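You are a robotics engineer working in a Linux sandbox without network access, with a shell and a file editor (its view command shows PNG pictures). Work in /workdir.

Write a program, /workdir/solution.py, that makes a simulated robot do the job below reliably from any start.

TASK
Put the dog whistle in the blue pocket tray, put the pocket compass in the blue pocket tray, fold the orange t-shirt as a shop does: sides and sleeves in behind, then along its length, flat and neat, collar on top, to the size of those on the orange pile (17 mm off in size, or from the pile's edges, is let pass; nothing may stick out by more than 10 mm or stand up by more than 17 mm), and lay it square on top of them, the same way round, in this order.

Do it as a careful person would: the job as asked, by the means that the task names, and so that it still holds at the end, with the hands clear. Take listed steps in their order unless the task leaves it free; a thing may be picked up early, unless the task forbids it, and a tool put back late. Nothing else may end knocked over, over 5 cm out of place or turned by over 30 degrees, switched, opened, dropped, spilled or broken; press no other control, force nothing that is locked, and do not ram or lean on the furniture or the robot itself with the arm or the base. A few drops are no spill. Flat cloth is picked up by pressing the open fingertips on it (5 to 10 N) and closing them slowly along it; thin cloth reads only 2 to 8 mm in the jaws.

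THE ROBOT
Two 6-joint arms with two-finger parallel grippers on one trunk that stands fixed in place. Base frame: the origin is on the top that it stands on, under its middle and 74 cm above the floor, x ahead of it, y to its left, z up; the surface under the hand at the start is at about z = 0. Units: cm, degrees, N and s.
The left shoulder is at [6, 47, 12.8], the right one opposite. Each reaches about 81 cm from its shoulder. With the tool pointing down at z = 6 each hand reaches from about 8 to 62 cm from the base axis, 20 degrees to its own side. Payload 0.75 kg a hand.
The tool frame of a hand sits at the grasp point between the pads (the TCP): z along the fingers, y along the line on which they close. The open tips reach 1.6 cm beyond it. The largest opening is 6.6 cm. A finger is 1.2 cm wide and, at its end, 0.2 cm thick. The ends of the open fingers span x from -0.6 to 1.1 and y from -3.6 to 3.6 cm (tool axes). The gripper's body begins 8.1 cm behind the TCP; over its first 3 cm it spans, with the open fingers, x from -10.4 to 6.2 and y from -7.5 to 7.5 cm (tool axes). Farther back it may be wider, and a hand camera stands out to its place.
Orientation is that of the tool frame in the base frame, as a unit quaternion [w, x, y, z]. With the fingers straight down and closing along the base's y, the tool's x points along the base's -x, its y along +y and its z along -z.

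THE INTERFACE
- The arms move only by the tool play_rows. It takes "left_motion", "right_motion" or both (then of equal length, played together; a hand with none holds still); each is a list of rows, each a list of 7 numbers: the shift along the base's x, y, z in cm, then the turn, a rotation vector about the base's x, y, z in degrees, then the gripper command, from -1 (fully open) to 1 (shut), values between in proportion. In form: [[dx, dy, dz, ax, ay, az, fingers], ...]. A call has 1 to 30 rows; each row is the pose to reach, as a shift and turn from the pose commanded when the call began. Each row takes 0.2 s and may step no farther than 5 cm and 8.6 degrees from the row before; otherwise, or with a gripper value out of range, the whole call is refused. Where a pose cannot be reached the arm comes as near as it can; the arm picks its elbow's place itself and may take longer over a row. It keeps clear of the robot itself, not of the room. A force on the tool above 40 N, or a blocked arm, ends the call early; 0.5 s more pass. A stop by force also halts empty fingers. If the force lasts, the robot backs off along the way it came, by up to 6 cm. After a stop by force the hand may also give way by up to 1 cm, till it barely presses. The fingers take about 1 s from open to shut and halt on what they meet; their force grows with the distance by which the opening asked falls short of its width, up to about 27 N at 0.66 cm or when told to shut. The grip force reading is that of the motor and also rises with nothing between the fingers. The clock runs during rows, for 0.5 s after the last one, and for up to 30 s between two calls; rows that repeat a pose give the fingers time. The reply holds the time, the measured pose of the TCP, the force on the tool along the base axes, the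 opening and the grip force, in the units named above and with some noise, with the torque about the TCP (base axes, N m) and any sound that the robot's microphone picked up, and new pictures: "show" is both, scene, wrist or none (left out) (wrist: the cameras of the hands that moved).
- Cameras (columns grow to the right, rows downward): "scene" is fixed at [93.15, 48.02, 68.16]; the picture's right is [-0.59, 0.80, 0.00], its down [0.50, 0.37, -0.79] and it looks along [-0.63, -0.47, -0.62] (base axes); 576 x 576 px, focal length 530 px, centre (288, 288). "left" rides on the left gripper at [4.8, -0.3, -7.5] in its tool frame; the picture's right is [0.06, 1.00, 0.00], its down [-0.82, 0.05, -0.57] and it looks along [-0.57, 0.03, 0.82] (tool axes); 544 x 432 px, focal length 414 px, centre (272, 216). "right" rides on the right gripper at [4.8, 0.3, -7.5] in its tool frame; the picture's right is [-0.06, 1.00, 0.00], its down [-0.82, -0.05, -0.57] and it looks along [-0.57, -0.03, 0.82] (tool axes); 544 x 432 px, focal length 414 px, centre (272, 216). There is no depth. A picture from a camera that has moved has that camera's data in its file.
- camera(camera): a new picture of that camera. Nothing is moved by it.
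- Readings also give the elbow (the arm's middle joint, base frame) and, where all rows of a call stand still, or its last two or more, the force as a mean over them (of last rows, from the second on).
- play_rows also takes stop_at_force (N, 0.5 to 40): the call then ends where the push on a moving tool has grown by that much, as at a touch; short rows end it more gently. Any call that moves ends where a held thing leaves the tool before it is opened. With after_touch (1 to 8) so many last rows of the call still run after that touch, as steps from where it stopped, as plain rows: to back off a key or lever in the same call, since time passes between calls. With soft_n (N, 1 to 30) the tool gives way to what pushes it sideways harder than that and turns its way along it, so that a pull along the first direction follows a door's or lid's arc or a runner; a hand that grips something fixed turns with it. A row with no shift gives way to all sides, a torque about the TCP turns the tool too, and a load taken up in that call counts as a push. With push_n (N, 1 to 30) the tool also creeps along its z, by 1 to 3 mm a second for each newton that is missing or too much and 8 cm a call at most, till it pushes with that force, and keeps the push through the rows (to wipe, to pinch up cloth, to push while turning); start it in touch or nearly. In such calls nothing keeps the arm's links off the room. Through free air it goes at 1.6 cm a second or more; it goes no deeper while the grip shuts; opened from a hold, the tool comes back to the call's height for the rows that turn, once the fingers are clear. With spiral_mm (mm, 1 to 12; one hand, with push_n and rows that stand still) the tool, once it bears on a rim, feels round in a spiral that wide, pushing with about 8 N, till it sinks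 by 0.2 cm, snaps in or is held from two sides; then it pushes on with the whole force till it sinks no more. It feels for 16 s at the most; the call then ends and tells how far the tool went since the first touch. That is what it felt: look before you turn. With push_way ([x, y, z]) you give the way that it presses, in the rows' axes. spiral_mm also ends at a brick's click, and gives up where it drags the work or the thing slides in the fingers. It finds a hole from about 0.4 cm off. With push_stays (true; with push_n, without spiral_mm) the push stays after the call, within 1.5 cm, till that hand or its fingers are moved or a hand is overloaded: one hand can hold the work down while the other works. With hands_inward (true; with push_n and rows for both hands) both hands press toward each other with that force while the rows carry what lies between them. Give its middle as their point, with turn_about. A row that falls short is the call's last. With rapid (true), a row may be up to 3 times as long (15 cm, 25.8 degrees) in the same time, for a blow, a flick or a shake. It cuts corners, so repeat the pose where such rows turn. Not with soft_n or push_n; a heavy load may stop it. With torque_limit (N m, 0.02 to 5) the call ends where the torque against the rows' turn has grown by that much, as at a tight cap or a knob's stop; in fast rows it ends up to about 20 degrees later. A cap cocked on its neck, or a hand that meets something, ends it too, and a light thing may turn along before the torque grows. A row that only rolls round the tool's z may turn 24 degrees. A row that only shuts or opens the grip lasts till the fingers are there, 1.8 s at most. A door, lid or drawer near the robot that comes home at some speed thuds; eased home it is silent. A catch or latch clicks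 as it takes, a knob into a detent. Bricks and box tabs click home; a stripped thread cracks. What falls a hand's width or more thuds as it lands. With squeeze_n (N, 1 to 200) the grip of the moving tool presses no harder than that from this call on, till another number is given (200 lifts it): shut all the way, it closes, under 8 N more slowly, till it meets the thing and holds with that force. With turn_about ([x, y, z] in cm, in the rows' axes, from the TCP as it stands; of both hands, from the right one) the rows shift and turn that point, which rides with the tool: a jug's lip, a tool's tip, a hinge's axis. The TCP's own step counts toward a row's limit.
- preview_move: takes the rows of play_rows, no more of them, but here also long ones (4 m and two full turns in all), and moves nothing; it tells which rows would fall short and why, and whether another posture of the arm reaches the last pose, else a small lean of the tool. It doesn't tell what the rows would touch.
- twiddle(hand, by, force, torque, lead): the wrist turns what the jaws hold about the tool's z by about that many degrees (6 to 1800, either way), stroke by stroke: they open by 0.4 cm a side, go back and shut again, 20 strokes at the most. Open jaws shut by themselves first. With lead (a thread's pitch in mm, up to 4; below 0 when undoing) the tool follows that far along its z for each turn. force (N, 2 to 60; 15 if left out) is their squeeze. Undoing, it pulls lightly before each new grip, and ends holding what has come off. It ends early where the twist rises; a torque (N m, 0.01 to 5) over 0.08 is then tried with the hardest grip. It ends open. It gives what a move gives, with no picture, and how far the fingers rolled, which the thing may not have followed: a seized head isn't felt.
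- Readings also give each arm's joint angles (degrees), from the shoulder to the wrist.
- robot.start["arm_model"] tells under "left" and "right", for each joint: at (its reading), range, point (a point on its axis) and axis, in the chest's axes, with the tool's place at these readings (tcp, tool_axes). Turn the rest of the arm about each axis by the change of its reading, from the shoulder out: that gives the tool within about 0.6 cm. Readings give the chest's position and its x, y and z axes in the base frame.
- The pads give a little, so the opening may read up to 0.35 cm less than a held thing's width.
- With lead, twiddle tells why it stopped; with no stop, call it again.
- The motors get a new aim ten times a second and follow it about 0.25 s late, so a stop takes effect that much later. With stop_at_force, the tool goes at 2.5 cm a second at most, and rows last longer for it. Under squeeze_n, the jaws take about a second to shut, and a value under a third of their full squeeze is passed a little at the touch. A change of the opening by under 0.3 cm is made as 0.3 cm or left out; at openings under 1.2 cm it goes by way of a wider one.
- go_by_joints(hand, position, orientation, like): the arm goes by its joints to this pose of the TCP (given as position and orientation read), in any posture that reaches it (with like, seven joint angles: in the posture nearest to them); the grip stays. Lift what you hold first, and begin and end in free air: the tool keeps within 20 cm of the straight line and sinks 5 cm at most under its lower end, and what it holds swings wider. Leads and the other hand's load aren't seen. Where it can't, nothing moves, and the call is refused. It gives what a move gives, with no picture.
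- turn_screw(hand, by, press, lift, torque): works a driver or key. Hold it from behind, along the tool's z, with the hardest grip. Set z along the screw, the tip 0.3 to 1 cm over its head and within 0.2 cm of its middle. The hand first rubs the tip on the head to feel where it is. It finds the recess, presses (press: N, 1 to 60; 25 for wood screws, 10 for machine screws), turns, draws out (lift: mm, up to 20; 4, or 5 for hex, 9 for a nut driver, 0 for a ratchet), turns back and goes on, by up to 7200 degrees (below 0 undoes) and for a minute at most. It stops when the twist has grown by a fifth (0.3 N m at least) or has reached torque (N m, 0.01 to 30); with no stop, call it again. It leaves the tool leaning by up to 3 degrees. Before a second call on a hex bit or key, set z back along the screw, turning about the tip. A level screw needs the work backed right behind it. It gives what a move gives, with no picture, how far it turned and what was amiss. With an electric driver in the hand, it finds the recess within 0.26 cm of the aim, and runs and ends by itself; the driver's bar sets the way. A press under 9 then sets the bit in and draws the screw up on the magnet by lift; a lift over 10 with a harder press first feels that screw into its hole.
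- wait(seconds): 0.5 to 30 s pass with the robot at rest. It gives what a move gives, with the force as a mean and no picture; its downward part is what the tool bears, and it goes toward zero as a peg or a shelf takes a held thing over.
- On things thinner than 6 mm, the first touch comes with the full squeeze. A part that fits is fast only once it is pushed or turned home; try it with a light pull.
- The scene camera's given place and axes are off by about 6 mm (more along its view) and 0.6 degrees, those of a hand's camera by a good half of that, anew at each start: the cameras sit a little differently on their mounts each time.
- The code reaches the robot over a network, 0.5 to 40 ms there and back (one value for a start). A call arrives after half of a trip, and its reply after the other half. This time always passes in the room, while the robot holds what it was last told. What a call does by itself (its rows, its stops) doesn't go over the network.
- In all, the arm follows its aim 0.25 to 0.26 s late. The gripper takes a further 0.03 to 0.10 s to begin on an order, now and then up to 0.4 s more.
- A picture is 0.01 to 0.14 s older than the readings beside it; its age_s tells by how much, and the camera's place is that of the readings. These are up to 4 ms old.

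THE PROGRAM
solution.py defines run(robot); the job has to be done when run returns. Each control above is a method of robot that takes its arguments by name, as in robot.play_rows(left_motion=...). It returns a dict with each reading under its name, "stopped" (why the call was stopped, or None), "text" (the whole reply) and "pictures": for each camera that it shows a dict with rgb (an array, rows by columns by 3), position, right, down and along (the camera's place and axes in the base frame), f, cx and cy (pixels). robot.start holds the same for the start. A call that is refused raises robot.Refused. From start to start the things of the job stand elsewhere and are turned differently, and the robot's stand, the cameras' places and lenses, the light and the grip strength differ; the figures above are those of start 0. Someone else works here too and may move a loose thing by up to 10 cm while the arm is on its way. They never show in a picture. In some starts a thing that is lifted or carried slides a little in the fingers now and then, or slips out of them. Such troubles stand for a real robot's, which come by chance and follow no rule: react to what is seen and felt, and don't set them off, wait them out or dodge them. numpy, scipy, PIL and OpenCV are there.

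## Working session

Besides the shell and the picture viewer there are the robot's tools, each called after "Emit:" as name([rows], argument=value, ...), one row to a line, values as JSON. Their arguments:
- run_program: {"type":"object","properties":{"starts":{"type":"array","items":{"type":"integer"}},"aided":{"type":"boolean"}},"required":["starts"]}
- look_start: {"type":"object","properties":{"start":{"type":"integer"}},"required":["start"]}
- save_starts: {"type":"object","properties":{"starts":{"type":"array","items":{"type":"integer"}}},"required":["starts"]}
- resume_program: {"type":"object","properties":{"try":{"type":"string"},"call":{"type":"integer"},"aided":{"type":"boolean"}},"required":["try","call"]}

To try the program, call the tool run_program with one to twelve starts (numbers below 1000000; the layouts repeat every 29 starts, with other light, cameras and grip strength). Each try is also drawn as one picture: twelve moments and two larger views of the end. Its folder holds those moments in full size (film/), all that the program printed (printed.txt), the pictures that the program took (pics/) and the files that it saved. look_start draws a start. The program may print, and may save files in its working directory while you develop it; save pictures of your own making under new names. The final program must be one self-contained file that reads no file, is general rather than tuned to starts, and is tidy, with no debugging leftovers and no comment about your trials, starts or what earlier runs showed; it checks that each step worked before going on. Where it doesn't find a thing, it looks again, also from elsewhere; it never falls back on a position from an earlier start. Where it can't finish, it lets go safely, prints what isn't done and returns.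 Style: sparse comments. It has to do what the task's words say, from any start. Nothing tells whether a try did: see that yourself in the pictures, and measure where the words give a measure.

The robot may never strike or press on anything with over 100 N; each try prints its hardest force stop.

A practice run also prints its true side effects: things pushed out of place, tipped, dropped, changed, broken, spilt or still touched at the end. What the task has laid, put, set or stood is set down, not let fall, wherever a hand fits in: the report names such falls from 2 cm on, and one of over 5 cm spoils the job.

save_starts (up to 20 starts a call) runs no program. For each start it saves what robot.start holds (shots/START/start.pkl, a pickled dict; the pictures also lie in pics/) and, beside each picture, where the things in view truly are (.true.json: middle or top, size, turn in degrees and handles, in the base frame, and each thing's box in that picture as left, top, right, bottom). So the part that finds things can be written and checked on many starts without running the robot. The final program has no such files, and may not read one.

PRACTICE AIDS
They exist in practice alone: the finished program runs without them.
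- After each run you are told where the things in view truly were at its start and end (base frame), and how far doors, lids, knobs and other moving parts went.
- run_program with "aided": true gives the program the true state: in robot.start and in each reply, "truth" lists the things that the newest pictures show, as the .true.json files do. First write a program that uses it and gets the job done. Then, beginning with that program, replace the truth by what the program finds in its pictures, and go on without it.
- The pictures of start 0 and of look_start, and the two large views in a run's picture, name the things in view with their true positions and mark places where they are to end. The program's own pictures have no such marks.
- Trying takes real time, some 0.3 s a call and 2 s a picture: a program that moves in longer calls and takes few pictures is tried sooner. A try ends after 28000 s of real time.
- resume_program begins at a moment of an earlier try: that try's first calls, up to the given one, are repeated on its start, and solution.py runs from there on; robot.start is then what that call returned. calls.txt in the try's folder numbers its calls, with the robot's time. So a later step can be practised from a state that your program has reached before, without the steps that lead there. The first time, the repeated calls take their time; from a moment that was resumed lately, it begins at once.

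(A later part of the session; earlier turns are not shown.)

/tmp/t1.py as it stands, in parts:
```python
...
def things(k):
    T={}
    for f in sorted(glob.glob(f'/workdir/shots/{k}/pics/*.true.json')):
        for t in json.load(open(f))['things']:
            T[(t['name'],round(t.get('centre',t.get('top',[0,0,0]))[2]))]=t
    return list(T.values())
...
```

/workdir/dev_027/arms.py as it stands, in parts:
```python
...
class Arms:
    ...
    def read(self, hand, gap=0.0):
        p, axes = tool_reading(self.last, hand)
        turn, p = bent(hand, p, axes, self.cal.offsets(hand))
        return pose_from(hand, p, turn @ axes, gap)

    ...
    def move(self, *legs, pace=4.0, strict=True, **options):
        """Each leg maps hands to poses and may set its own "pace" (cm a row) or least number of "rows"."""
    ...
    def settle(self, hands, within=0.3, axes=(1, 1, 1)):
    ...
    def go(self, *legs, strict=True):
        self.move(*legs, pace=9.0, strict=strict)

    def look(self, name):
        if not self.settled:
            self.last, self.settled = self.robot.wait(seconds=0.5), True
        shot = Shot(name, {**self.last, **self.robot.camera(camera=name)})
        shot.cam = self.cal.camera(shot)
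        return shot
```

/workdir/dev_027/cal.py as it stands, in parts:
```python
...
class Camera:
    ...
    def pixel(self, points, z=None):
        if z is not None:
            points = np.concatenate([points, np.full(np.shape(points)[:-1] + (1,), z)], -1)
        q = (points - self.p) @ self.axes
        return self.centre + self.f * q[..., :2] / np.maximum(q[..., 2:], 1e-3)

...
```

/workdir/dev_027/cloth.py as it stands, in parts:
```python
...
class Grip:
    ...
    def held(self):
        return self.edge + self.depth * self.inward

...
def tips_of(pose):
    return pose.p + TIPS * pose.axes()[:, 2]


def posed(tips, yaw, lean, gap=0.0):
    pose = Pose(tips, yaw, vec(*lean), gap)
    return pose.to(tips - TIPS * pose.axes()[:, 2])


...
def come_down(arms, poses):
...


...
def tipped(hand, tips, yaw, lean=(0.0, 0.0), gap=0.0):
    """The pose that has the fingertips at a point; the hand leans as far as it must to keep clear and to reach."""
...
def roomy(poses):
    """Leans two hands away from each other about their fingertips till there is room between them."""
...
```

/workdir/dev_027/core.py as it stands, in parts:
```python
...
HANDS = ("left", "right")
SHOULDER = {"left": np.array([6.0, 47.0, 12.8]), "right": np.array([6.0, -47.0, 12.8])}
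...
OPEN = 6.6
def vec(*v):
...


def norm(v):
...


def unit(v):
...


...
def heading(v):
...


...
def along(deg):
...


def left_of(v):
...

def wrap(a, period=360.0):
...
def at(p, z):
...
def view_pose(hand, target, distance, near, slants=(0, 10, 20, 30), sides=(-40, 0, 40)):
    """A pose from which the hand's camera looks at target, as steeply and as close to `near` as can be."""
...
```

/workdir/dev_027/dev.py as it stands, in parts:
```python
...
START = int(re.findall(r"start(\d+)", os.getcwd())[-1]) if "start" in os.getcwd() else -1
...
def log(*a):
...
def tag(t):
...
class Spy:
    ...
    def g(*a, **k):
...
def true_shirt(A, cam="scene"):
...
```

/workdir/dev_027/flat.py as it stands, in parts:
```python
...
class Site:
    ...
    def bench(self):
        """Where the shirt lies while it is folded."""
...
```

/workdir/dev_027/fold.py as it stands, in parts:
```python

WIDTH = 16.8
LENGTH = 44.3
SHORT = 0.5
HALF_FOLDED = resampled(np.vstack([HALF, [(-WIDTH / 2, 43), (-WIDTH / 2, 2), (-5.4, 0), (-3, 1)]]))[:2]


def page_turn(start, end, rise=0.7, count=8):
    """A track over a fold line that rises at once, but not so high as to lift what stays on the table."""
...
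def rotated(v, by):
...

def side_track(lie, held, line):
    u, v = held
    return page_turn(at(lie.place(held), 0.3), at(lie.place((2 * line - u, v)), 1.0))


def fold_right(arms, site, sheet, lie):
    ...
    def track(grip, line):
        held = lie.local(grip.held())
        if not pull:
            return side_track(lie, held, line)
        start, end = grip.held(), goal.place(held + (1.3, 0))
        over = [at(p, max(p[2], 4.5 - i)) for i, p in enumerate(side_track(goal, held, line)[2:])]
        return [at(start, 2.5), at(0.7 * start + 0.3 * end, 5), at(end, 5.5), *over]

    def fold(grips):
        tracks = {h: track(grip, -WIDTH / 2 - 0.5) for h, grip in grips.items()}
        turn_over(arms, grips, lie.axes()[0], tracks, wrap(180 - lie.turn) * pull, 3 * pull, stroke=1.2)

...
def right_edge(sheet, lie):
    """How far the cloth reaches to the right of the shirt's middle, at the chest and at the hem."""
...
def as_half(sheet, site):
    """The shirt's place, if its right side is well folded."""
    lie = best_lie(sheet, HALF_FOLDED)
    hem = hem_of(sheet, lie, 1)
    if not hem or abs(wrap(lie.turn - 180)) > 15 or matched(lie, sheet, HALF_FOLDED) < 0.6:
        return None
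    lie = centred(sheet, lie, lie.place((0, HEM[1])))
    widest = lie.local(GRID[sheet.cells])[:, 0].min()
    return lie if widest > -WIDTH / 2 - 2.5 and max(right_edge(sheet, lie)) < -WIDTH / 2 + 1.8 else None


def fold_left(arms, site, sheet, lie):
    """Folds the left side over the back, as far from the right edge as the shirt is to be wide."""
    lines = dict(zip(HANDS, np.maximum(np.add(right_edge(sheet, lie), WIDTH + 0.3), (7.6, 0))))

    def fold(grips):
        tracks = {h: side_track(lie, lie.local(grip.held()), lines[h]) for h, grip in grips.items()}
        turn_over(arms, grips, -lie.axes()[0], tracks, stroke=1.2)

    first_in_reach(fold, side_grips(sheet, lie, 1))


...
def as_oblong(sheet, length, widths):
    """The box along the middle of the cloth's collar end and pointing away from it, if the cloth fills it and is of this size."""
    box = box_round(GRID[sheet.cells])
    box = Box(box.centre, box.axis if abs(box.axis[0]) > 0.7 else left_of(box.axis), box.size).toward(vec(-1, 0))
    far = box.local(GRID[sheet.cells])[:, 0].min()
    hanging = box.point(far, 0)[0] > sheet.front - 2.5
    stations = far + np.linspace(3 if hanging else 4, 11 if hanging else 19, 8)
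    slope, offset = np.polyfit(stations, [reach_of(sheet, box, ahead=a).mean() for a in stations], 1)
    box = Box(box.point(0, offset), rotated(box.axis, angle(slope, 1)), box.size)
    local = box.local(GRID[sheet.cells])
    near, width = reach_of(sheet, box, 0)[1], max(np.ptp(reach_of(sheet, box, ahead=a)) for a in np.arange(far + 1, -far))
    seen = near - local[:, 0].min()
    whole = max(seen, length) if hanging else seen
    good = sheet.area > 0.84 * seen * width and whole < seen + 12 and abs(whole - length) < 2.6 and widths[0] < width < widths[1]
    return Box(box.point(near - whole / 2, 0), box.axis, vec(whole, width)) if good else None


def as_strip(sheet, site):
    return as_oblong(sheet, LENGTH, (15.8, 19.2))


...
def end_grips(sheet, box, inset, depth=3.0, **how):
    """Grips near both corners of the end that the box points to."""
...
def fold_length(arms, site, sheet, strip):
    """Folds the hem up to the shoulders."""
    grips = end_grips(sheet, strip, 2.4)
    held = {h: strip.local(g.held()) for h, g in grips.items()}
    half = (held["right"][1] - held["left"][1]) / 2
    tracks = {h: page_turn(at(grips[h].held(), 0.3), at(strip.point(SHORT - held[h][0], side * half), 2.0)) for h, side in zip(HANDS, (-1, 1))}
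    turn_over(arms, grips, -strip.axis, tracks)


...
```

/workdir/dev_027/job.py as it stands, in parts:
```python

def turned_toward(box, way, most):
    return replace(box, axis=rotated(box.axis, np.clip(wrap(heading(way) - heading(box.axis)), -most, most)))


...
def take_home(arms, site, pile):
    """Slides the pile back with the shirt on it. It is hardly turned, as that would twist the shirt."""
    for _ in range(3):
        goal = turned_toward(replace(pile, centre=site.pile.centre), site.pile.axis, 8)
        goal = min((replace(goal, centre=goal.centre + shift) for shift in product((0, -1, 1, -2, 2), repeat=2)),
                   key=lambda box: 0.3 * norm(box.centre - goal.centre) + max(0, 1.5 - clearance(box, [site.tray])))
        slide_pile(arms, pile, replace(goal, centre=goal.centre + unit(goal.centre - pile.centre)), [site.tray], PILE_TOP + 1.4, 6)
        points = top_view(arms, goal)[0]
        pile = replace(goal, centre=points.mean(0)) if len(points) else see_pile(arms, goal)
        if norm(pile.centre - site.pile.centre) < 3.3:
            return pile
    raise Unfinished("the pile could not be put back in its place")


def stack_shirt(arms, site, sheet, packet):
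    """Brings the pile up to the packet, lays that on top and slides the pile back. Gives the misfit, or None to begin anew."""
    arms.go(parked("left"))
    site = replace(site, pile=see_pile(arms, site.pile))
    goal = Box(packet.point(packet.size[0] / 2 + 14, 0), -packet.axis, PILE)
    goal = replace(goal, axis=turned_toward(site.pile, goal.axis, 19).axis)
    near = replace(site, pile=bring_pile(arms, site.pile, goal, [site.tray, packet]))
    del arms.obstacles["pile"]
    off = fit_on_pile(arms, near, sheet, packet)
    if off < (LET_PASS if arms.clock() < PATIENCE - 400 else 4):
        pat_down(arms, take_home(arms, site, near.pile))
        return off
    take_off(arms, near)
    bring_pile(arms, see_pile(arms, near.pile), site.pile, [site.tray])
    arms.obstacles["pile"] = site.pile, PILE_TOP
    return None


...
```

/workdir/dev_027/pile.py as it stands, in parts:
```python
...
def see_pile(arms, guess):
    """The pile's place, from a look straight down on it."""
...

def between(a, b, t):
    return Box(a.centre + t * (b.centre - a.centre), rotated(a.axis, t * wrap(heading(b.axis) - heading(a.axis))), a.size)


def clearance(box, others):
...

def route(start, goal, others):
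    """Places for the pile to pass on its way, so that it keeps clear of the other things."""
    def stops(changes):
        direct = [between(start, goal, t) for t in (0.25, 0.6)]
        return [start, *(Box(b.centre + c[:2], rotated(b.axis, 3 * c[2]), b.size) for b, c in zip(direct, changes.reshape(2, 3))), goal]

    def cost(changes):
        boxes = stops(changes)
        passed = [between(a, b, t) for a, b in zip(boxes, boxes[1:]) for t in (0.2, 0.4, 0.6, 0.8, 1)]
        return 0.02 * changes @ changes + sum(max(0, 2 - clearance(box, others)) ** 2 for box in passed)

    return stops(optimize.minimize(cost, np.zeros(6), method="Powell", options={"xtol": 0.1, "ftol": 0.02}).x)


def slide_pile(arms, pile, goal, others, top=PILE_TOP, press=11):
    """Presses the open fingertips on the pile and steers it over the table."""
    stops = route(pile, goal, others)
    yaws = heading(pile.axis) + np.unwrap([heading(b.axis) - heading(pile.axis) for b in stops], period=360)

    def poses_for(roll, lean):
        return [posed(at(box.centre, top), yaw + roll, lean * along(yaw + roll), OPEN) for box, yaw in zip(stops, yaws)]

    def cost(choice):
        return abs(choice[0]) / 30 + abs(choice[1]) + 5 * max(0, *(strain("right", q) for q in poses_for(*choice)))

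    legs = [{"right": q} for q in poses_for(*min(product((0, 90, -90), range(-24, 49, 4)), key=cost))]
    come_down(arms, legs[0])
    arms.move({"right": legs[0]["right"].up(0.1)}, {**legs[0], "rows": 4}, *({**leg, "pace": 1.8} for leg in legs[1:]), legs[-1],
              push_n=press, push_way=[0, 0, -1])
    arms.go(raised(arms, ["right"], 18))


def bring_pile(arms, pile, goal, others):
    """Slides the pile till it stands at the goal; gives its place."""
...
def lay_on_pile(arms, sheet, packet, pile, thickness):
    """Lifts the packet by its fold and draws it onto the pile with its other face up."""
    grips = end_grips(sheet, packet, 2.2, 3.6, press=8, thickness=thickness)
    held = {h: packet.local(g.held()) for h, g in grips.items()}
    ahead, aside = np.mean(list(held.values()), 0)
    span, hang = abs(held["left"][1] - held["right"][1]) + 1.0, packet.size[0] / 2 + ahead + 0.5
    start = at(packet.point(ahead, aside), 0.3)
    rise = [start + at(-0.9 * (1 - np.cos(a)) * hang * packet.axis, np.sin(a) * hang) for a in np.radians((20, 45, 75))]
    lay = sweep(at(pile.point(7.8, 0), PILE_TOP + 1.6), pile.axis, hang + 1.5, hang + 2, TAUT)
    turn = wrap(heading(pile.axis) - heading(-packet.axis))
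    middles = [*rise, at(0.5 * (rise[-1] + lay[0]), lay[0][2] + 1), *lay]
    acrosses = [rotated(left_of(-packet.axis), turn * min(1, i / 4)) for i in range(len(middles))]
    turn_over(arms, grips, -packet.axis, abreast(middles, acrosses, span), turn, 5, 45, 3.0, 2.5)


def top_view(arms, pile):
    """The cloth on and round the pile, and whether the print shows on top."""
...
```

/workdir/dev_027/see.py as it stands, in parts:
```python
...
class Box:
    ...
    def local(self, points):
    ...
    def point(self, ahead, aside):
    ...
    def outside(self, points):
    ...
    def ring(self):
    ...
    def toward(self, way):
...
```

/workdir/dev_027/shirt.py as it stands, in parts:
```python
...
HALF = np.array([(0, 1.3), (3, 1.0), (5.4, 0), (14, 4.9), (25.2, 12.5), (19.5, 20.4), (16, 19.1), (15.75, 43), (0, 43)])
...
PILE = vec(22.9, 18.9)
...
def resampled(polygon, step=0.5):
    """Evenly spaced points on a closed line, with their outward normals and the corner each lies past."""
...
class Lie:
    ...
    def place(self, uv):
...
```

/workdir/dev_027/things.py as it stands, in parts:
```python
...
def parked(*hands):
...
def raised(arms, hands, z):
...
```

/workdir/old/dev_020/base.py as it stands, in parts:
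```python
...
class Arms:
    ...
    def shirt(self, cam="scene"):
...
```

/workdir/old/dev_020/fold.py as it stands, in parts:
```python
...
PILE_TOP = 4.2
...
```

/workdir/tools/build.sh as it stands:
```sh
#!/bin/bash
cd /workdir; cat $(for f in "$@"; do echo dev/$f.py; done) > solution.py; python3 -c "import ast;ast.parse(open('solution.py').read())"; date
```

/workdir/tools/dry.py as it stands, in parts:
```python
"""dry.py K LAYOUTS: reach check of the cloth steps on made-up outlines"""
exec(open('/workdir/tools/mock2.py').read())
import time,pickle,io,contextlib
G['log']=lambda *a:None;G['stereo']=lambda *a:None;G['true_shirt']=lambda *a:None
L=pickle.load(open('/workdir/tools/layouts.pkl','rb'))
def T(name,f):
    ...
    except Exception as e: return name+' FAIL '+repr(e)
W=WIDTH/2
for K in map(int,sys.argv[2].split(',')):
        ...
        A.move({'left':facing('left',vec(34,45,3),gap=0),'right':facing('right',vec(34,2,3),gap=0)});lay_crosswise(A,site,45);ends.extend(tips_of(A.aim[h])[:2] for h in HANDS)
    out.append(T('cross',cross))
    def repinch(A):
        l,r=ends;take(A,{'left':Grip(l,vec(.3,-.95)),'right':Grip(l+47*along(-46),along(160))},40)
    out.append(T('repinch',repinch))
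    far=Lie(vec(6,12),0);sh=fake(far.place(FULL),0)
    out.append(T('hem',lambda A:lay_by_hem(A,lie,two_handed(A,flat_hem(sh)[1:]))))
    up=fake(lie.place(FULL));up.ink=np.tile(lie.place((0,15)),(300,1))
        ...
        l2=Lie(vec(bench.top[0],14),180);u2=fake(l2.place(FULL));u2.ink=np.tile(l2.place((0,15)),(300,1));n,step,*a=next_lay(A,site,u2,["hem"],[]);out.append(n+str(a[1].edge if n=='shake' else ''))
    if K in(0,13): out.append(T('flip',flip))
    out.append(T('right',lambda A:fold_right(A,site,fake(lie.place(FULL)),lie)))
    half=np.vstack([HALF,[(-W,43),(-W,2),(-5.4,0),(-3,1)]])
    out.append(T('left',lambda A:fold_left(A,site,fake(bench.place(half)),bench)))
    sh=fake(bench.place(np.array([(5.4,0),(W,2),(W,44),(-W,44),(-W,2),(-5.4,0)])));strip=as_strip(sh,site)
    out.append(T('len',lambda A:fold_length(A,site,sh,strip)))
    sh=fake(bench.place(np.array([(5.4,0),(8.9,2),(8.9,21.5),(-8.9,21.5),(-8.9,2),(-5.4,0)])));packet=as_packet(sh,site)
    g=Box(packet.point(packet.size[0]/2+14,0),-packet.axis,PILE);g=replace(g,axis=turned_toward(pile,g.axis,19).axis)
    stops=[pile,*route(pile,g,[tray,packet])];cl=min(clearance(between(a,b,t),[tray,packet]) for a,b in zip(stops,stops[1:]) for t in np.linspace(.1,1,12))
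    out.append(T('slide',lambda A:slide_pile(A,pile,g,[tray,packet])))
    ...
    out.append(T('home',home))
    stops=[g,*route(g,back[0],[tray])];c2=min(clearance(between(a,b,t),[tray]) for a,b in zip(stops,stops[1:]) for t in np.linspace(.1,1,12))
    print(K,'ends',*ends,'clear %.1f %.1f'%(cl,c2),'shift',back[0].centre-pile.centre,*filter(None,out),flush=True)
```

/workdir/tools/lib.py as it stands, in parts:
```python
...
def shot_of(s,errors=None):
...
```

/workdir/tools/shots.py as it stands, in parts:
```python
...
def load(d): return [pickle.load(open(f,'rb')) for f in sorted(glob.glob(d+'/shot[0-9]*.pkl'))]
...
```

```bash
cd /workdir; python - <<'E'
import re
p='dev/fold.py';s=open(p).read()
s=s.replace('''WIDTH = 16.8
LENGTH = 44.3
SHORT = 0.5
HALF_FOLDED = resampled(np.vstack([HALF, [(-WIDTH / 2, 43), (-WIDTH / 2, 2), (-5.4, 0), (-3, 1)]]))[:2]
''','''# The strip's width at the chest and at the hem, which opens a little when the shirt is lifted.
WIDTHS = vec(17.8, 15.0)
LENGTH = 44.3
SHORT = 1.7
HALF_FOLDED = resampled(np.vstack([HALF, [(-WIDTHS[1] / 2, 43), (-WIDTHS[0] / 2, 2), (-5.4, 0), (-3, 1)]]))[:2]
''')
s=s.replace('''def side_track(lie, held, line):
    u, v = held
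    return page_turn(at(lie.place(held), 0.3), at(lie.place((2 * line - u, v)), 1.0))
''','''def drawn_out(lie, grip):
    """Where on the pattern a grip holds: a sleeve that lies slack or turned back is longer than it looks."""
    u, v = lie.local(grip.held())
    return vec(u + np.sign(u) * (np.clip(23.8 - abs(lie.local(grip.edge)[0]), -0.5, 2.6) if v < 28 else 0.0), v)


def side_track(start, lie, held, line):
    return page_turn(at(start, 0.3), at(lie.place((2 * line - held[0], held[1])), 1.0))
''')
s=s.replace('''        held = lie.local(grip.held())
        if not pull:
            return side_track(lie, held, line)
        start, end = grip.held(), goal.place(held + (1.3, 0))
        over = [at(p, max(p[2], 4.5 - i)) for i, p in enumerate(side_track(goal, held, line)[2:])]
        return [at(start, 2.5), at(0.7 * start + 0.3 * end, 5), at(end, 5.5), *over]

    def fold(grips):
        tracks = {h: track(grip, -WIDTH / 2 - 0.5) for h, grip in grips.items()}
''','''        start, held = grip.held(), drawn_out(lie, grip)
        if not pull:
            return side_track(start, lie, held, line)
        end = goal.place(held + (1.1, 0))
        over = [at(p, max(p[2], 4.5 - i)) for i, p in enumerate(side_track(goal.place(held), goal, held, line)[2:])]
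        return [at(start, 2.5), at(0.7 * start + 0.3 * end, 5), at(end, 5.5), *over]

    def fold(grips):
        tracks = {h: track(grip, line) for (h, grip), line in zip(grips.items(), (0, 0.5) - WIDTHS / 2)}
''')
s=s.replace('''    return lie if widest > -WIDTH / 2 - 2.5 and max(right_edge(sheet, lie)) < -WIDTH / 2 + 1.8 else None''',
'''    return lie if widest > -WIDTHS[0] / 2 - 2.3 and (np.abs(WIDTHS / 2 + right_edge(sheet, lie)) < 2.1).all() else None''')
s=s.replace('''    lines = dict(zip(HANDS, np.maximum(np.add(right_edge(sheet, lie), WIDTH + 0.3), (7.6, 0))))

    def fold(grips):
        tracks = {h: side_track(lie, lie.local(grip.held()), lines[h]) for h, grip in grips.items()}
''','''    lines = np.maximum(right_edge(sheet, lie) + WIDTHS + (0.3, 1.1), (7.6, 0))

    def fold(grips):
        tracks = {h: side_track(grip.held(), lie, drawn_out(lie, grip), line) for (h, grip), line in zip(grips.items(), lines)}
''')
s=s.replace('sheet.area > 0.84 * seen','sheet.area > 0.81 * seen').replace('as_oblong(sheet, LENGTH, (15.8, 19.2))','as_oblong(sheet, LENGTH, (16.0, 19.5))')
s=s.replace('end_grips(sheet, strip, 2.4)','end_grips(sheet, strip, 2.1)')
open(p,'w').write(s)

p='dev/pile.py';s=open(p).read()
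s=s.replace('rotated(b.axis, 3 * c[2])','rotated(b.axis, turning * c[2])').replace('def route(start, goal, others):','def route(start, goal, others, turning):')
s=s.replace('''def slide_pile(arms, pile, goal, others, top=PILE_TOP, press=11):
    """Presses the open fingertips on the pile and steers it over the table."""
    stops = route(pile, goal, others)
''','''def slide_pile(arms, pile, goal, others, loaded=False):
    """Presses the open fingertips on the pile and steers it over the table; with a loose shirt on it, gently and without turning."""
    top, press, turning = (PILE_TOP + 1.4, 6, 0) if loaded else (PILE_TOP, 11, 3)
    stops = route(pile, goal, others, turning)
''')
s=s.replace('pile.point(7.8, 0)','pile.point(8.4, 0.3)')
open(p,'w').write(s)

p='dev/job.py';s=open(p).read()
s=s.replace('''    """Slides the pile back with the shirt on it. It is hardly turned, as that would twist the shirt."""
    for _ in range(3):
        goal = turned_toward(replace(pile, centre=site.pile.centre), site.pile.axis, 8)
        goal = min((replace(goal, centre=goal.centre + shift) for shift in product((0, -1, 1, -2, 2), repeat=2)),
                   key=lambda box: 0.3 * norm(box.centre - goal.centre) + max(0, 1.5 - clearance(box, [site.tray])))
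        slide_pile(arms, pile, replace(goal, centre=goal.centre + unit(goal.centre - pile.centre)), [site.tray], PILE_TOP + 1.4, 6)
        points = top_view(arms, goal)[0]
        pile = replace(goal, centre=points.mean(0)) if len(points) else see_pile(arms, goal)
        if norm(pile.centre - site.pile.centre) < 3.3:
''','''    """Slides the pile back with the shirt on it."""
    for _ in range(3):
        goal = min((replace(pile, centre=site.pile.centre + shift) for shift in product((0, -0.7, 0.7, -1.4, 1.4, -2, 2), repeat=2)),
                   key=lambda box: 0.3 * norm(box.centre - site.pile.centre) + max(0, 1.2 - clearance(box, [site.tray])))
        slide_pile(arms, pile, replace(goal, centre=goal.centre + unit(goal.centre - pile.centre)), [site.tray], True)
        points = top_view(arms, goal)[0]
        pile = replace(goal, centre=points.mean(0)) if len(points) else see_pile(arms, goal)
        if norm(pile.centre - site.pile.centre) < 3.5:
''')
s=s.replace('''    goal = replace(goal, axis=turned_toward(site.pile, goal.axis, 19).axis)
''','''    goal = replace(goal, axis=turned_toward(site.pile, turned_toward(goal, site.pile.axis, 12).axis, 19).axis)
''')
open(p,'w').write(s)

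p='tools/dry.py';s=open(p).read()
s=s.replace('W=WIDTH/2','W,V=WIDTHS/2').replace('(-W,43),(-W,2)','(-V,43),(-W,2)').replace('(W,44),(-W,44)','(V,44),(-V,44)').replace('(8.9,21.5),(-8.9,21.5)','(8.4,22.1),(-8.4,22.1)')
s=s.replace('turned_toward(pile,g.axis,19).axis','turned_toward(pile,turned_toward(g,pile.axis,12).axis,19).axis').replace('route(pile,g,[tray,packet])','route(pile,g,[tray,packet],3)').replace('route(g,back[0],[tray])','route(g,back[0],[tray],0)')
s=s.replace("    out.append(T('cross',cross))","    if len(sys.argv)<4: out.append(T('cross',cross))").replace("    out.append(T('repinch',repinch))","    if len(sys.argv)<4: out.append(T('repinch',repinch))").replace("    out.append(T('hem',","    if len(sys.argv)<4: out.append(T('hem',").replace("if K in(0,13):","if K in(0,13) and len(sys.argv)<4:")
open(p,'w').write(s)
E
cat > dev/exp.py <<'E'


PATIENCE = 560


def stereo(A, name, centre):
    tag(name)
    A.go(raised(A, HANDS, 16), parked('left'))
    for dy in (-8, 8):
        A.go({'right': view_pose('right', centre + (0, dy), 53, A.aim['right'])}, strict=False); A.look('right')
    log('* stereo', name)
    true_shirt(A, None)


def tuck(arms, pile, stations, gap, reach):
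    for n, ahead in enumerate(stations):
        def poses(aside, z):
            out = {}
            for h, side in zip(HANDS, (1, -1)):
                yaw = heading(pile.axis) - 90 * side
                out[h] = tipped(h, at(pile.point(ahead, side * aside), z), yaw, -6 * side * left_of(pile.axis), gap)
            return roomy(out)
        if n == 0:
            come_down(arms, poses(13, PILE_TOP - 1))
        arms.move(poses(13, PILE_TOP - 1))
        arms.settle(HANDS, 0.4)
        arms.move({**poses(reach, PILE_TOP - 1), 'pace': 1.3}, poses(reach, PILE_TOP - 1))
        log('   tuck', *(pile.local(tips_of(arms.read(h))[:2]) for h in HANDS))
        arms.move(poses(13, PILE_TOP - 1))
    arms.go(raised(arms, HANDS, 18))


_misfit, _pat = misfit, pat_down


def misfit(A, pile):
    r = _misfit(A, pile)
    stereo(A, 'piled', pile.centre)
    if START % 2:
        try:
            tuck(A, pile, (-5, -2), OPEN, 9.6)
        except Mishap as e:
            log('* tuck failed', e)
        stereo(A, 'tucked', pile.centre)
    return r


def pat_down(A, pile):
    true_shirt(A, None)
    _pat(A, pile)
    stereo(A, 'back', pile.centre)
E
grep -n "WIDTH\b" dev/*.py; tools/build.sh core cal arms see things shirt cloth flat fold pile job dev exp; cat tools/mock2.py
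(OMP_NUM_THREADS=1 python tools/dry.py 0 0,2,6,7,9,11,12 x > /tmp/d1.txt 2>&1 &) ; OMP_NUM_THREADS=1 python tools/dry.py 0 13,14,15,22,23,25,27 x; sleep 10; cat /tmp/d1.txt
```

```text
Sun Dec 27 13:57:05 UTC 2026
"""Dry run of the cloth steps on made-up outlines: exec'd with G = solution globals."""
import sys, os, runpy, numpy as np, cv2
sys.path.insert(0,'/workdir/tools')
from mock import Mock
k=int(sys.argv[1]) if len(sys.argv)>1 else 0
os.makedirs(f'/tmp/m/start{k}',exist_ok=True); os.chdir(f'/tmp/m/start{k}')
G={'__name__':'sol'}; exec(open('/workdir/solution.py').read(),G); globals().update({a:b for a,b in G.items() if a!='__name__'})
G['Calibration'].fit=lambda *a:None
G['state']=lambda *a:None
def fake(poly,ink=20):
    s=Sheet.__new__(Sheet); m=np.zeros(GRID.shape[:2],np.uint8)
    cv2.fillPoly(m,[np.int32(np.round((poly-CORNER)/CELL))[:,::-1]],1)
    s.cells=m>0; s.points,s.normals,_=resampled(poly); s.ink=np.tile(poly.mean(0),(ink*16,1)); s.gaps=np.array([[-99,0.]]); s.front=61; s.area=m.sum()*CELL**2
    return s
FULL=np.vstack([HALF,HALF[-2:0:-1]*(-1,1)])
def fresh(): return Arms(Spy(Mock(k,G)))
13 ends clear 0.6 0.2 shift [0. 0.] pat13s
14 ends clear 0.7 3.4 shift [0. 0.] pat18s
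15 ends clear 0.7 3.1 shift [0. 0.] pat14s
22 ends clear 0.7 2.5 shift [0. 0.] pat14s
23 ends clear -0.5 -0.9 shift [0. 0.] pat14s
25 ends clear 0.7 3.1 shift [0. 0.] pat14s
27 ends clear 0.7 1.2 shift [2. 2.] pat14s
0 ends clear 0.7 3.5 shift [0. 0.] pat14s
2 ends clear 0.7 1.2 shift [0.  1.4] pat14s
6 ends clear 0.7 2.7 shift [0. 0.] pat14s
7 ends clear 0.7 3.6 shift [0. 0.] pat14s
9 ends clear 0.7 3.5 shift [0. 0.] pat14s
11 ends clear 0.7 3.1 shift [0. 0.] pat14s
12 ends clear 0.7 1.1 shift [0. 0.] pat13s
```

```bash
cd /workdir; ls runs/024_start23 | head -30; OMP_NUM_THREADS=1 python - <<'E'
exec(open('/workdir/tools/lib.py').read())
ims=[];labs=[]
for d in ('runs/024_start23','runs/024_start13','runs/027_start56'):
    S=load('/workdir/'+d)
    for s in S[:14]:
        if s['cam']=='scene':
            sh=shot_of(s);px=.1
            x,y=np.meshgrid(np.arange(45,-20,-px),np.arange(15,-65,-px),indexing='ij');G=np.stack([x,y],-1)
            im=cv2.remap(sh.rgb,*np.moveaxis(sh.cam.pixel(G,0).astype(np.float32),-1,0),cv2.INTER_CUBIC).copy()
            for c,r in(((0,0),5),((6,-47),10)): cv2.circle(im,(int((15-c[1])/px),int((45-c[0])/px)),int(r/px),(255,0,0),1)
            ims.append(im);labs.append(d);break
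contact(ims,'view/a.png',2,None,labs)
E
```

```text
arms000.pkl
arms001.pkl
arms002.pkl
arms003.pkl
arms004.pkl
arms005.pkl
arms006.pkl
arms007.pkl
arms008.pkl
arms009.pkl
arms010.pkl
arms011.pkl
arms012.pkl
arms013.pkl
arms014.pkl
arms015.pkl
arms016.pkl
arms017.pkl
arms018.pkl
arms019.pkl
arms020.pkl
arms021.pkl
arms022.pkl
arms023.pkl
arms024.pkl
arms025.pkl
arms026.pkl
arms027.pkl
arms028.pkl
arms029.pkl
```

View /workdir/view/a.png

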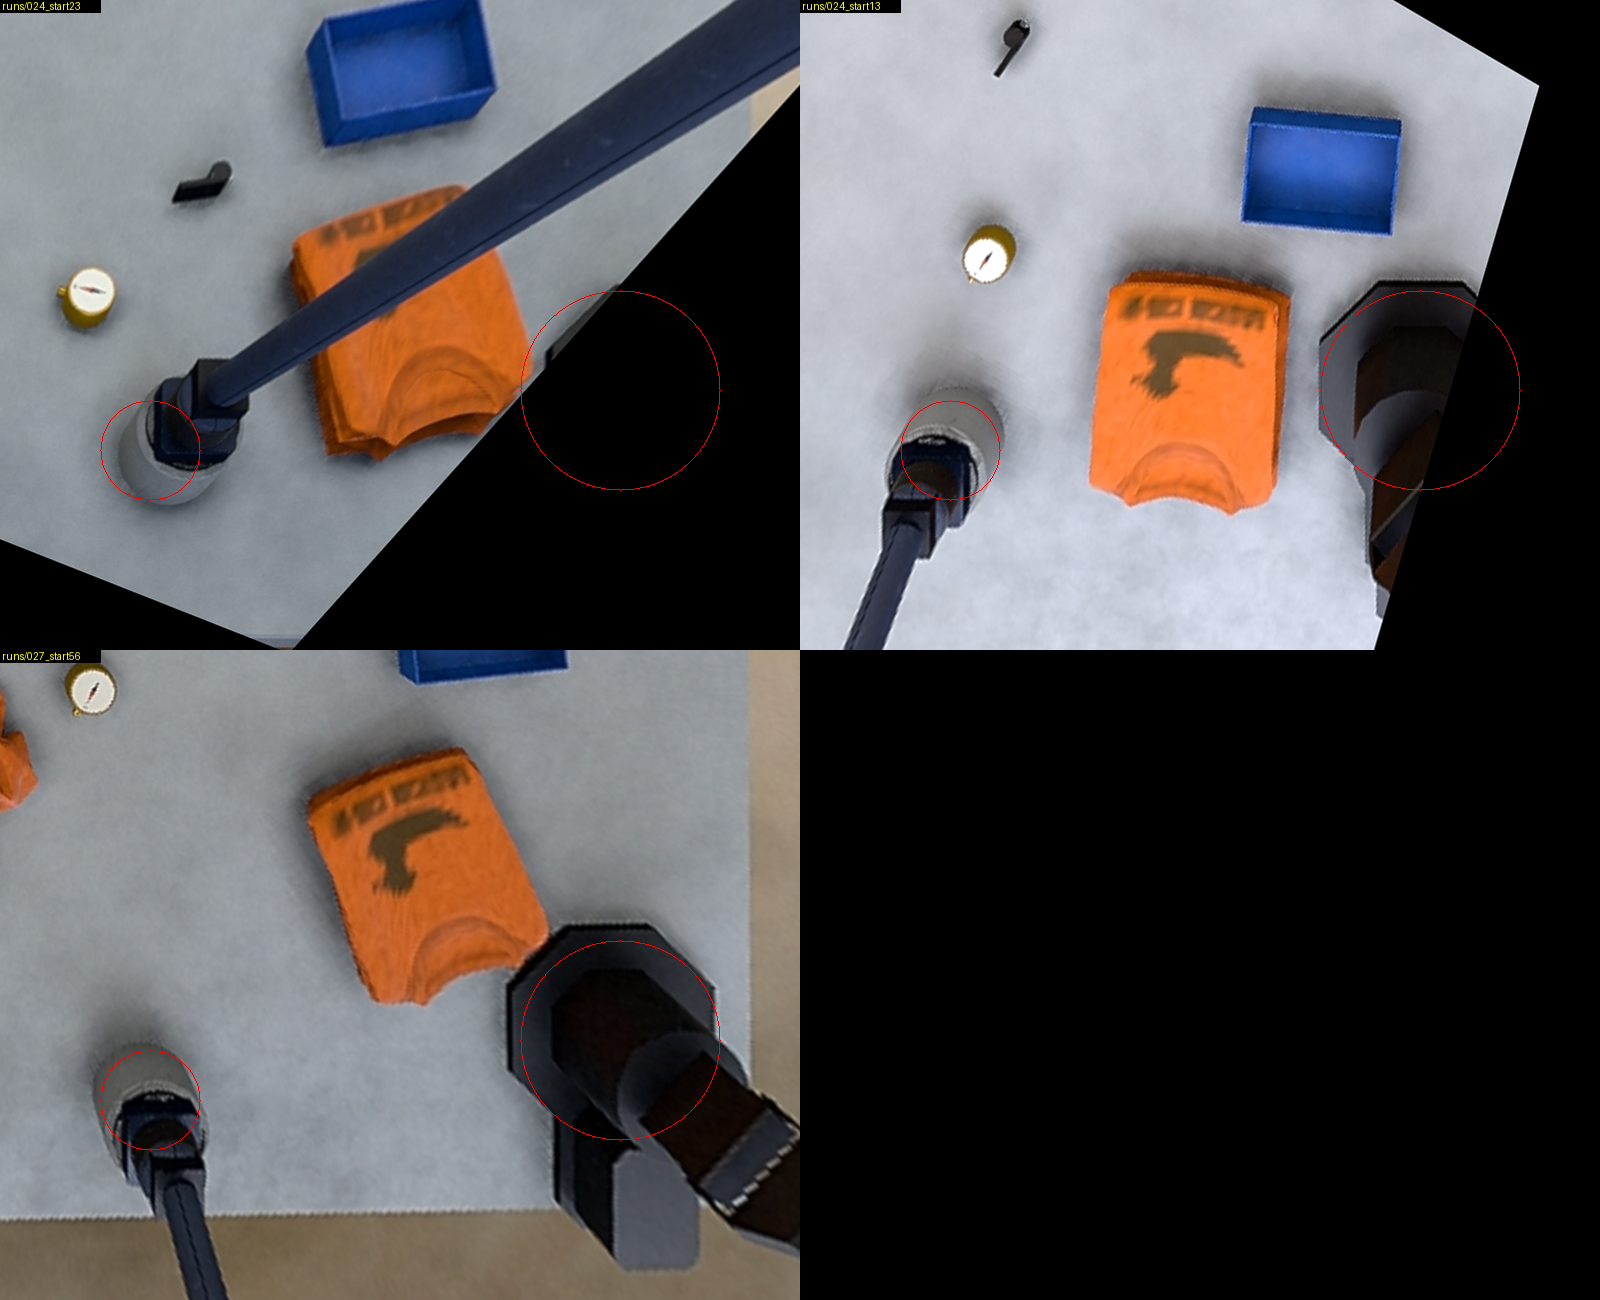

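```bash
cd /workdir; python - <<'E'
p='dev/pile.py';s=open(p).read()
s=s.replace('''def route(start, goal, others, turning):''','''def clearances(stops, others):
    return np.array([clearance(between(a, b, t), others) for a, b in zip(stops, stops[1:]) for t in (0.2, 0.4, 0.6, 0.8, 1)])


def route(start, goal, others, turning):''')
s=s.replace('''        boxes = stops(changes)
        passed = [between(a, b, t) for a, b in zip(boxes, boxes[1:]) for t in (0.2, 0.4, 0.6, 0.8, 1)]
        return 0.02 * changes @ changes + sum(max(0, 2 - clearance(box, others)) ** 2 for box in passed)
''','''        return 0.02 * changes @ changes + (np.maximum(0, 2 - clearances(stops(changes), others)) ** 2).sum()
''')
open(p,'w').write(s)
p='dev/job.py';s=open(p).read()
s=s.replace('''def turned_toward(box, way, most):
    return replace(box, axis=rotated(box.axis, np.clip(wrap(heading(way) - heading(box.axis)), -most, most)))
''','''def loading_place(site, packet):
    """A place for the pile before the packet, turned toward that as little as the lay and the way back allow."""
    def box_for(turn):
        return Box(packet.point(packet.size[0] / 2 + 14, 0), rotated(site.pile.axis, turn), PILE)

    def cost(turn):
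        back = route(box_for(turn), replace(box_for(turn), centre=site.pile.centre), [site.tray], 0)
        return abs(turn) / 12 + max(0, 1.2 - clearances(back, [site.tray])[:-2].min())

    askew = wrap(heading(-packet.axis) - heading(site.pile.axis))
    return box_for(min({np.clip(askew - np.clip(askew, -most, most), -19, 19) for most in (12, 6, 0)}, key=cost))
''')
s=s.replace('''    goal = Box(packet.point(packet.size[0] / 2 + 14, 0), -packet.axis, PILE)
    goal = replace(goal, axis=turned_toward(site.pile, turned_toward(goal, site.pile.axis, 12).axis, 19).axis)
    near = replace(site, pile=bring_pile(arms, site.pile, goal, [site.tray, packet]))
''','''    near = replace(site, pile=bring_pile(arms, site.pile, loading_place(site, packet), [site.tray, packet]))
''')
open(p,'w').write(s)
p='tools/dry.py';s=open(p).read()
s=s.replace("g=Box(packet.point(packet.size[0]/2+14,0),-packet.axis,PILE);g=replace(g,axis=turned_toward(pile,turned_toward(g,pile.axis,12).axis,19).axis)","t0=time.time();g=loading_place(site,packet);out.append('head %.0f->%.0f (%.1fs)'%(heading(pile.axis),heading(g.axis),time.time()-t0))")
s=s.replace("    back=[]\n","    out.append(T('tuck',lambda A:tuck(A,g,(-5,-2),OPEN,9.6)))\n    back=[]\n")
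open(p,'w').write(s)
E
tools/build.sh core cal arms see things shirt cloth flat fold pile job dev exp
(OMP_NUM_THREADS=1 python tools/dry.py 0 2,6,7,12,18 x > /tmp/d1.txt 2>&1 &) ; OMP_NUM_THREADS=1 python tools/dry.py 0 13,14,20,23,24,27 x; sleep 5; cat /tmp/d1.txt
```

```text
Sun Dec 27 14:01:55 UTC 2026
13 ends clear 0.1 1.1 shift [0. 0.] head -5->0 (4.8s) pat13s
14 ends clear 0.7 3.4 shift [0. 0.] head -17->-12 (4.2s) pat18s
20 ends clear 0.8 3.5 shift [0. 0.] head -14->-12 (1.6s) pat14s
23 ends clear -0.5 -0.9 shift [0. 0.] head 18->12 (11.6s) pat14s
24 ends clear 0.4 1.2 shift [0. 0.] head -3->-3 (3.2s) pat14s
27 ends clear 0.7 1.2 shift [2. 2.] head 22->12 (2.1s) pat14s
2 ends clear 0.7 1.2 shift [0.  1.4] head -16->-12 (6.2s) pat14s
6 ends clear 0.7 2.7 shift [0. 0.] head -20->-12 (3.9s) pat14s
7 ends clear 0.7 3.6 shift [0. 0.] head -30->-12 (0.8s) pat14s
12 ends clear 0.7 1.1 shift [0. 0.] head -24->-12 (3.9s) pat13s
18 ends clear 0.7 3.1 shift [0. 0.] head 12->12 (2.3s) pat14s
```

```bash
cd /workdir; OMP_NUM_THREADS=1 python - <<'E'
import sys;sys.argv=['x','0']
exec(open('/workdir/tools/mock2.py').read())
import pickle
L=pickle.load(open('/workdir/tools/layouts.pkl','rb'))
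pile,tray=(Box(**b) for b in L[23]);pile=replace(pile.toward(vec(1,0)),size=PILE)
print(pile,tray)
for h in (18,12,6,0):
    g=Box(vec(19,-1),along(h),PILE);st=route(g,replace(g,centre=pile.centre),[tray],0)
    print(h,[b.centre for b in st],clearances(st,[tray]))
    print('   pole',np.array([between(a,b,t).outside(vec(0,0))-5 for a, b in zip(st, st[1:]) for t in (0.2, 0.4, 0.6, 0.8, 1)]))
E
grep -n "slide_pile\|see_pile\|take_home" runs/024_start23/log.txt
```

```text
Box(centre=array([ 11.2, -21.4]), axis=array([1. , 0.3]), size=array([22.9, 18.9])) Box(centre=array([ 36.6, -21.3]), axis=array([-0.2,  1. ]), size=array([15., 10.]))
18 [array([19., -1.]), array([26.3, -1.8]), array([ 12.7, -14. ]), array([ 11.2, -21.4])] [ 2.7  4.   5.1  4.5  4.1  2.7  1.3 -0.2  1.3  2.8  4.1  5.2  5.8  4.6
  3.3]
   pole [ 2.7  4.   5.3  6.7  8.   4.7  1.3 -0.2  1.3  2.8  4.1  5.4  6.7  8.1
  9.4]
12 [array([19., -1.]), array([20.8,  0.1]), array([ 14.7, -19.7]), array([ 11.2, -21.4])] [ 2.3  2.7  3.1  3.5  3.9  1.9 -0.1  0.6  2.6  4.6  5.2  5.1  4.9  4.7
  4.5]
   pole [ 2.3  2.7  3.1  3.5  3.9  1.9 -0.1  0.7  4.3  7.9  8.1  8.3  8.4  8.6
  8.8]
6 [array([19., -1.]), array([18.6, -2.5]), array([ 16.8, -17.2]), array([ 11.2, -21.4])] [ 2.2  2.1  2.   1.9  1.8  1.2  0.  -0.2  1.3  1.9  3.   4.1  5.2  6.2
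  5.5]
   pole [ 2.2  2.1  2.   1.9  1.8  1.2  0.5 -0.2  1.5  4.4  5.1  5.8  6.6  7.3
  8. ]
0 [array([19., -1.]), array([18.1, -3.2]), array([ 17.1, -16.4]), array([ 11.2, -21.4])] [2.4 2.2 2.  1.8 1.6 0.8 1.  1.  0.8 1.5 2.5 3.4 4.4 5.3 6.2]
   pole [2.4 2.2 2.  1.8 1.6 1.4 1.2 1.  0.8 1.9 2.9 3.9 4.9 5.9 6.9]
552:* t=1053.6 see_pile Box([ 11.7 -21.4] 17 [22.9 18.9]) -> Box([ 11.8 -21.4] 17 [22.9 18.9])
556:* t=1056.8 slide_pile Box([ 11.8 -21.4] 17 [22.9 18.9]) Box([18.7  0.2] 2 [22.9 18.9]) (Box([ 36.7 -21.5] 102 [15. 10.]) Box([43.5  1.3] -178 [21.6 17. ])) -> None
559:* t=1068.7 see_pile Box([18.7  0.2] 2 [22.9 18.9]) -> Box([18.2 -0.8] 35 [22.9 18.9])
564:* t=1072.3 slide_pile Box([18.2 -0.8] 35 [22.9 18.9]) Box([18.7  0.2] 2 [22.9 18.9]) (Box([ 36.7 -21.5] 102 [15. 10.]) Box([43.5  1.3] -178 [21.6 17. ])) -> None
567:* t=1086.6 see_pile Box([18.7  0.2] 2 [22.9 18.9]) -> Box([18.1  0.1] 18 [22.9 18.9])
572:* t=1090.3 slide_pile Box([18.1  0.1] 18 [22.9 18.9]) Box([18.7  0.2] 2 [22.9 18.9]) (Box([ 36.7 -21.5] 102 [15. 10.]) Box([43.5  1.3] -178 [21.6 17. ])) -> None
575:* t=1104.3 see_pile Box([18.7  0.2] 2 [22.9 18.9]) -> Box([18.1  0. ] 17 [22.9 18.9])
601:* t=1145.3 slide_pile Box([18.1  0. ] 17 [22.9 18.9]) Box([ 11.5 -22.4] 17 [22.9 18.9]) (Box([ 36.7 -21.5] 102 [15. 10.])) 5.6 -> None
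605:* t=1145.3 take_home Box([18.1  0. ] 17 [22.9 18.9]) -> Box([ 11.5 -21.2] 17 [22.9 18.9])
```

```bash
cd /workdir; python - <<'E'
p='dev/pile.py';s=open(p).read()
a=s.index('def between(');b=s.index('def slide_pile(')
s=s[:a]+'''def clearances(places, others):
    """The room between the pile and the robot's feet or the other things, for places given as rows of x, y and heading."""
    turn = np.radians(places[:, 2])
    axes = np.array([(np.cos(turn), np.sin(turn)), (-np.sin(turn), np.cos(turn))])
    posts = np.vstack([(0, 0, 5), (*SHOULDER["right"][:2], 10.5), *(np.c_[box.ring(), np.zeros(40)] for box in others)])
    beyond = np.abs(np.einsum("ijn,pnj->pni", axes, posts[:, None, :2] - places[:, :2])) - PILE / 2
    to_posts = np.linalg.norm(beyond.clip(0), axis=-1) + beyond.max(-1).clip(None, 0) - posts[:, 2:]
    corners = places[:, :2] + np.einsum("ci,ijn->cnj", PILE / 2 * list(product((1, -1), repeat=2)), axes)
    return np.vstack([to_posts, *(box.outside(corners) for box in others)]).min(0)


def place_of(box):
    return vec(*box.centre, heading(box.axis))


def passed(stops):
    return np.vstack([np.linspace(a, b, 9)[1:] for a, b in zip(stops, stops[1:])])


def route(start, goal, others, turning):
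    """Places for the pile to pass on its way, so that it keeps clear of the other things."""
    def stops(changes):
        return direct + np.vstack([np.zeros(3), changes.reshape(3, 3) * (1, 1, turning), np.zeros(3)])

    def cost(changes):
        bends = np.diff(changes.reshape(3, 3), axis=0, prepend=0, append=0)
        return 0.03 * (bends ** 2).sum() + (np.maximum(0, 2.2 - clearances(passed(stops(changes)), others)) ** 2).sum()

    way = place_of(goal) - place_of(start)
    direct = place_of(start) + np.outer(np.linspace(0, 1, 5), (*way[:2], wrap(way[2])))
    return stops(optimize.minimize(cost, np.zeros(9), method="BFGS", options={"eps": 0.05, "maxiter": 40}).x)


'''+s[b:]
s=s.replace('''    yaws = heading(pile.axis) + np.unwrap([heading(b.axis) - heading(pile.axis) for b in stops], period=360)
''','')
s=s.replace('''[posed(at(box.centre, top), yaw + roll, lean * along(yaw + roll), OPEN) for box, yaw in zip(stops, yaws)]''','''[posed(vec(x, y, top), yaw + roll, lean * along(yaw + roll), OPEN) for x, y, yaw in stops]''')
open(p,'w').write(s)
p='dev/job.py';s=open(p).read()
s=s.replace('clearances(back, [site.tray])[:-2].min())','clearances(passed(back[:-1]), [site.tray]).min())')
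s=s.replace('''        goal = min((replace(pile, centre=site.pile.centre + shift) for shift in product((0, -0.7, 0.7, -1.4, 1.4, -2, 2), repeat=2)),
                   key=lambda box: 0.3 * norm(box.centre - site.pile.centre) + max(0, 1.2 - clearance(box, [site.tray])))
''','''        shifts = np.array(list(product(np.linspace(-2, 2, 9), repeat=2)))
        room_left = clearances(np.c_[site.pile.centre + shifts, np.full(len(shifts), heading(pile.axis))], [site.tray])
        goal = replace(pile, centre=site.pile.centre + shifts[np.argmin(0.3 * np.linalg.norm(shifts, axis=1) + np.maximum(0, 1.2 - room_left))])
''')
open(p,'w').write(s)
p='tools/dry.py';s=open(p).read()
s=s.replace("stops=[pile,*route(pile,g,[tray,packet],3)];cl=min(clearance(between(a,b,t),[tray,packet]) for a,b in zip(stops,stops[1:]) for t in np.linspace(.1,1,12))","cl=clearances(passed(passed(route(pile,g,[tray,packet],3))),[tray,packet]).min()")
s=s.replace("stops=[g,*route(g,back[0],[tray],0)];c2=min(clearance(between(a,b,t),[tray]) for a,b in zip(stops,stops[1:]) for t in np.linspace(.1,1,12))","c2=clearances(passed(passed(route(g,back[0],[tray],0))),[tray]).min()")
open(p,'w').write(s)
E
tools/build.sh core cal arms see things shirt cloth flat fold pile job dev exp
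OMP_NUM_THREADS=1 python - <<'E'
import sys;sys.argv=['x','0']
exec(open('/workdir/tools/mock2.py').read())
import pickle,time
L=pickle.load(open('/workdir/tools/layouts.pkl','rb'))
for K in sorted(L):
    if None in L[K]: continue
    pile,tray=(Box(**b) for b in L[K]);pile=replace(pile.toward(vec(1,0)),size=PILE)
    site=Site(pile,tray,{12:54,13:48,14:57,20:56,23:51}.get(K,61.5));bench=site.bench()
    packet=Box(bench.place((0,11.3)),vec(-1,0),vec(22.2,17.6));t=time.time()
    g=loading_place(site,packet);t=time.time()-t
    r=route(pile,g,[tray,packet],3);b=route(g,replace(g,centre=pile.centre),[tray],0)
    c=clearances(passed(passed(r)),[tray,packet]);d=clearances(passed(passed(b)),[tray])
    print(K,'%.0f->%.0f'%(heading(pile.axis),heading(g.axis)),'%.1fs'%t,'out %.1f %.1f %.1f'%(c[0],c.min(),c[-1]),'back %.1f %.1f'%(d.min(),d[-1]),*(r.round(0).astype(int)[1:-1] if K in(12,13,23,3,24) else ''))
E
```

```text
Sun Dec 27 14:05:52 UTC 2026
0 -13->-12 3.4s out 3.9 0.8 0.8 back 3.2 3.2
2 -16->-12 4.0s out 2.8 0.8 0.8 back 2.4 2.4
3 11->11 3.2s out 3.0 1.0 1.0 back 2.2 3.1 [ 29 -37  15] [ 24 -26  15] [ 19 -15   5]
5 -15->-12 3.2s out 4.2 0.8 0.8 back 3.2 3.2
6 -20->-12 1.7s out 3.4 0.8 0.8 back 2.4 2.4
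7 -30->-12 1.3s out 3.7 0.8 0.8 back 3.8 4.6
8 -16->-12 1.9s out 3.5 0.8 0.8 back 3.2 3.2
9 -18->-12 1.8s out 4.7 0.8 0.8 back 3.0 3.0
10 -11->-11 1.1s out 2.6 1.0 1.0 back 2.0 2.0
11 12->12 1.8s out 2.9 0.8 0.8 back 2.9 3.8
12 -24->-12 1.0s out 2.1 0.8 0.8 back 0.6 0.6 [ 16 -21 -21] [ 16 -15 -17] [ 17  -9 -13]
13 -5->-5 0.8s out 3.5 1.1 1.8 back 1.5 3.0 [  8 -21  -9] [ 16 -15 -12] [ 17  -9 -10]
14 -17->-12 1.5s out 6.6 0.8 0.8 back 3.1 5.9
15 12->12 1.7s out 4.8 0.8 0.8 back 3.0 5.4
16 -4->-4 1.1s out 3.5 1.9 1.9 back 2.9 2.9
18 12->12 1.8s out 3.8 0.8 0.8 back 2.9 4.2
20 -14->-12 1.7s out 6.1 0.8 0.8 back 3.4 6.6
21 3->3 0.6s out 2.0 1.8 2.1 back 1.6 1.7
22 13->12 2.4s out 3.9 0.8 0.8 back 2.8 2.8
23 18->12 1.8s out 3.6 0.8 0.8 back -0.6 4.0 [ 14 -18   4] [ 17 -14  -9] [ 18  -6 -13]
24 -3->-3 0.7s out 3.1 1.5 2.1 back 2.1 3.0 [ 31 -41   2] [ 28 -30   3] [ 20 -19   0]
25 13->12 2.2s out 4.2 0.8 0.8 back 3.0 4.1
26 -3->-3 1.4s out 4.5 1.7 2.1 back 3.8 5.1
27 22->12 1.3s out 1.7 0.8 0.8 back 0.5 0.5
28 -2->-2 1.0s out 3.0 1.5 2.2 back 2.1 3.2
```

```bash
cd /workdir; python - <<'E'
p='dev/job.py';s=open(p).read()
s=s.replace('''        return Box(packet.point(packet.size[0] / 2 + 14, 0), rotated(site.pile.axis, turn), PILE)
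''','''        return Box(packet.point(packet.size[0] / 2 + 2.6 + PILE / 2 @ np.abs(along(askew - turn)), 0), rotated(site.pile.axis, turn), PILE)
''').replace("max(0, 1.2 - clearances(passed(back[:-1])","3 * max(0, 1.0 - clearances(passed(back[:-1])").replace("for most in (12, 6, 0)","for most in (6, 0)")
open(p,'w').write(s)
E
tools/build.sh core cal arms see things shirt cloth flat fold pile job dev exp
(OMP_NUM_THREADS=1 python tools/dry.py 0 2,6,7,12,18,21,3 x > /tmp/d1.txt 2>&1 &) ; OMP_NUM_THREADS=1 python tools/dry.py 0 13,14,20,23,24,27,28 x; sleep 5; cat /tmp/d1.txt
```

```text
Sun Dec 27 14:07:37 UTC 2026
13 ends clear 1.1 1.4 shift [0. 0.] head -5->-5 (0.9s) pat13s
14 ends clear 2.6 2.5 shift [0. 0.] head -17->-6 (1.2s) pat14s
20 ends clear 2.1 3.0 shift [0. 0.] head -14->-6 (1.4s) pat14s
23 ends clear 1.4 0.7 shift [0. 0.] head 18->0 (1.1s) pat18s
24 ends clear 1.5 2.1 shift [0. 0.] head -3->-3 (1.2s) pat14s
27 ends clear 1.8 1.3 shift [0.5 0.5] head 22->6 (1.1s) pat14s
28 ends clear 1.9 2.1 shift [0. 0.] head -2->-2 (0.7s) pat14s
2 ends clear 1.8 2.3 shift [0. 0.] head -16->-6 (1.3s) pat14s
6 ends clear 1.9 1.5 shift [0. 0.] head -20->-6 (1.9s) pat14s
7 ends clear 1.7 2.6 shift [0. 0.] head -30->-11 (0.9s) pat14s
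12 ends clear 2.0 1.5 shift [0.  1.5] head -24->-6 (1.6s) pat12s
18 ends clear 1.8 2.9 shift [0. 0.] head 12->6 (3.1s) pat14s
21 ends clear 1.8 1.6 shift [0. 0.] head 3->3 (0.7s) pat14s
```

```bash
cd /workdir
python -m pyflakes solution.py 2>/dev/null | head
```

```text
(no output)
```

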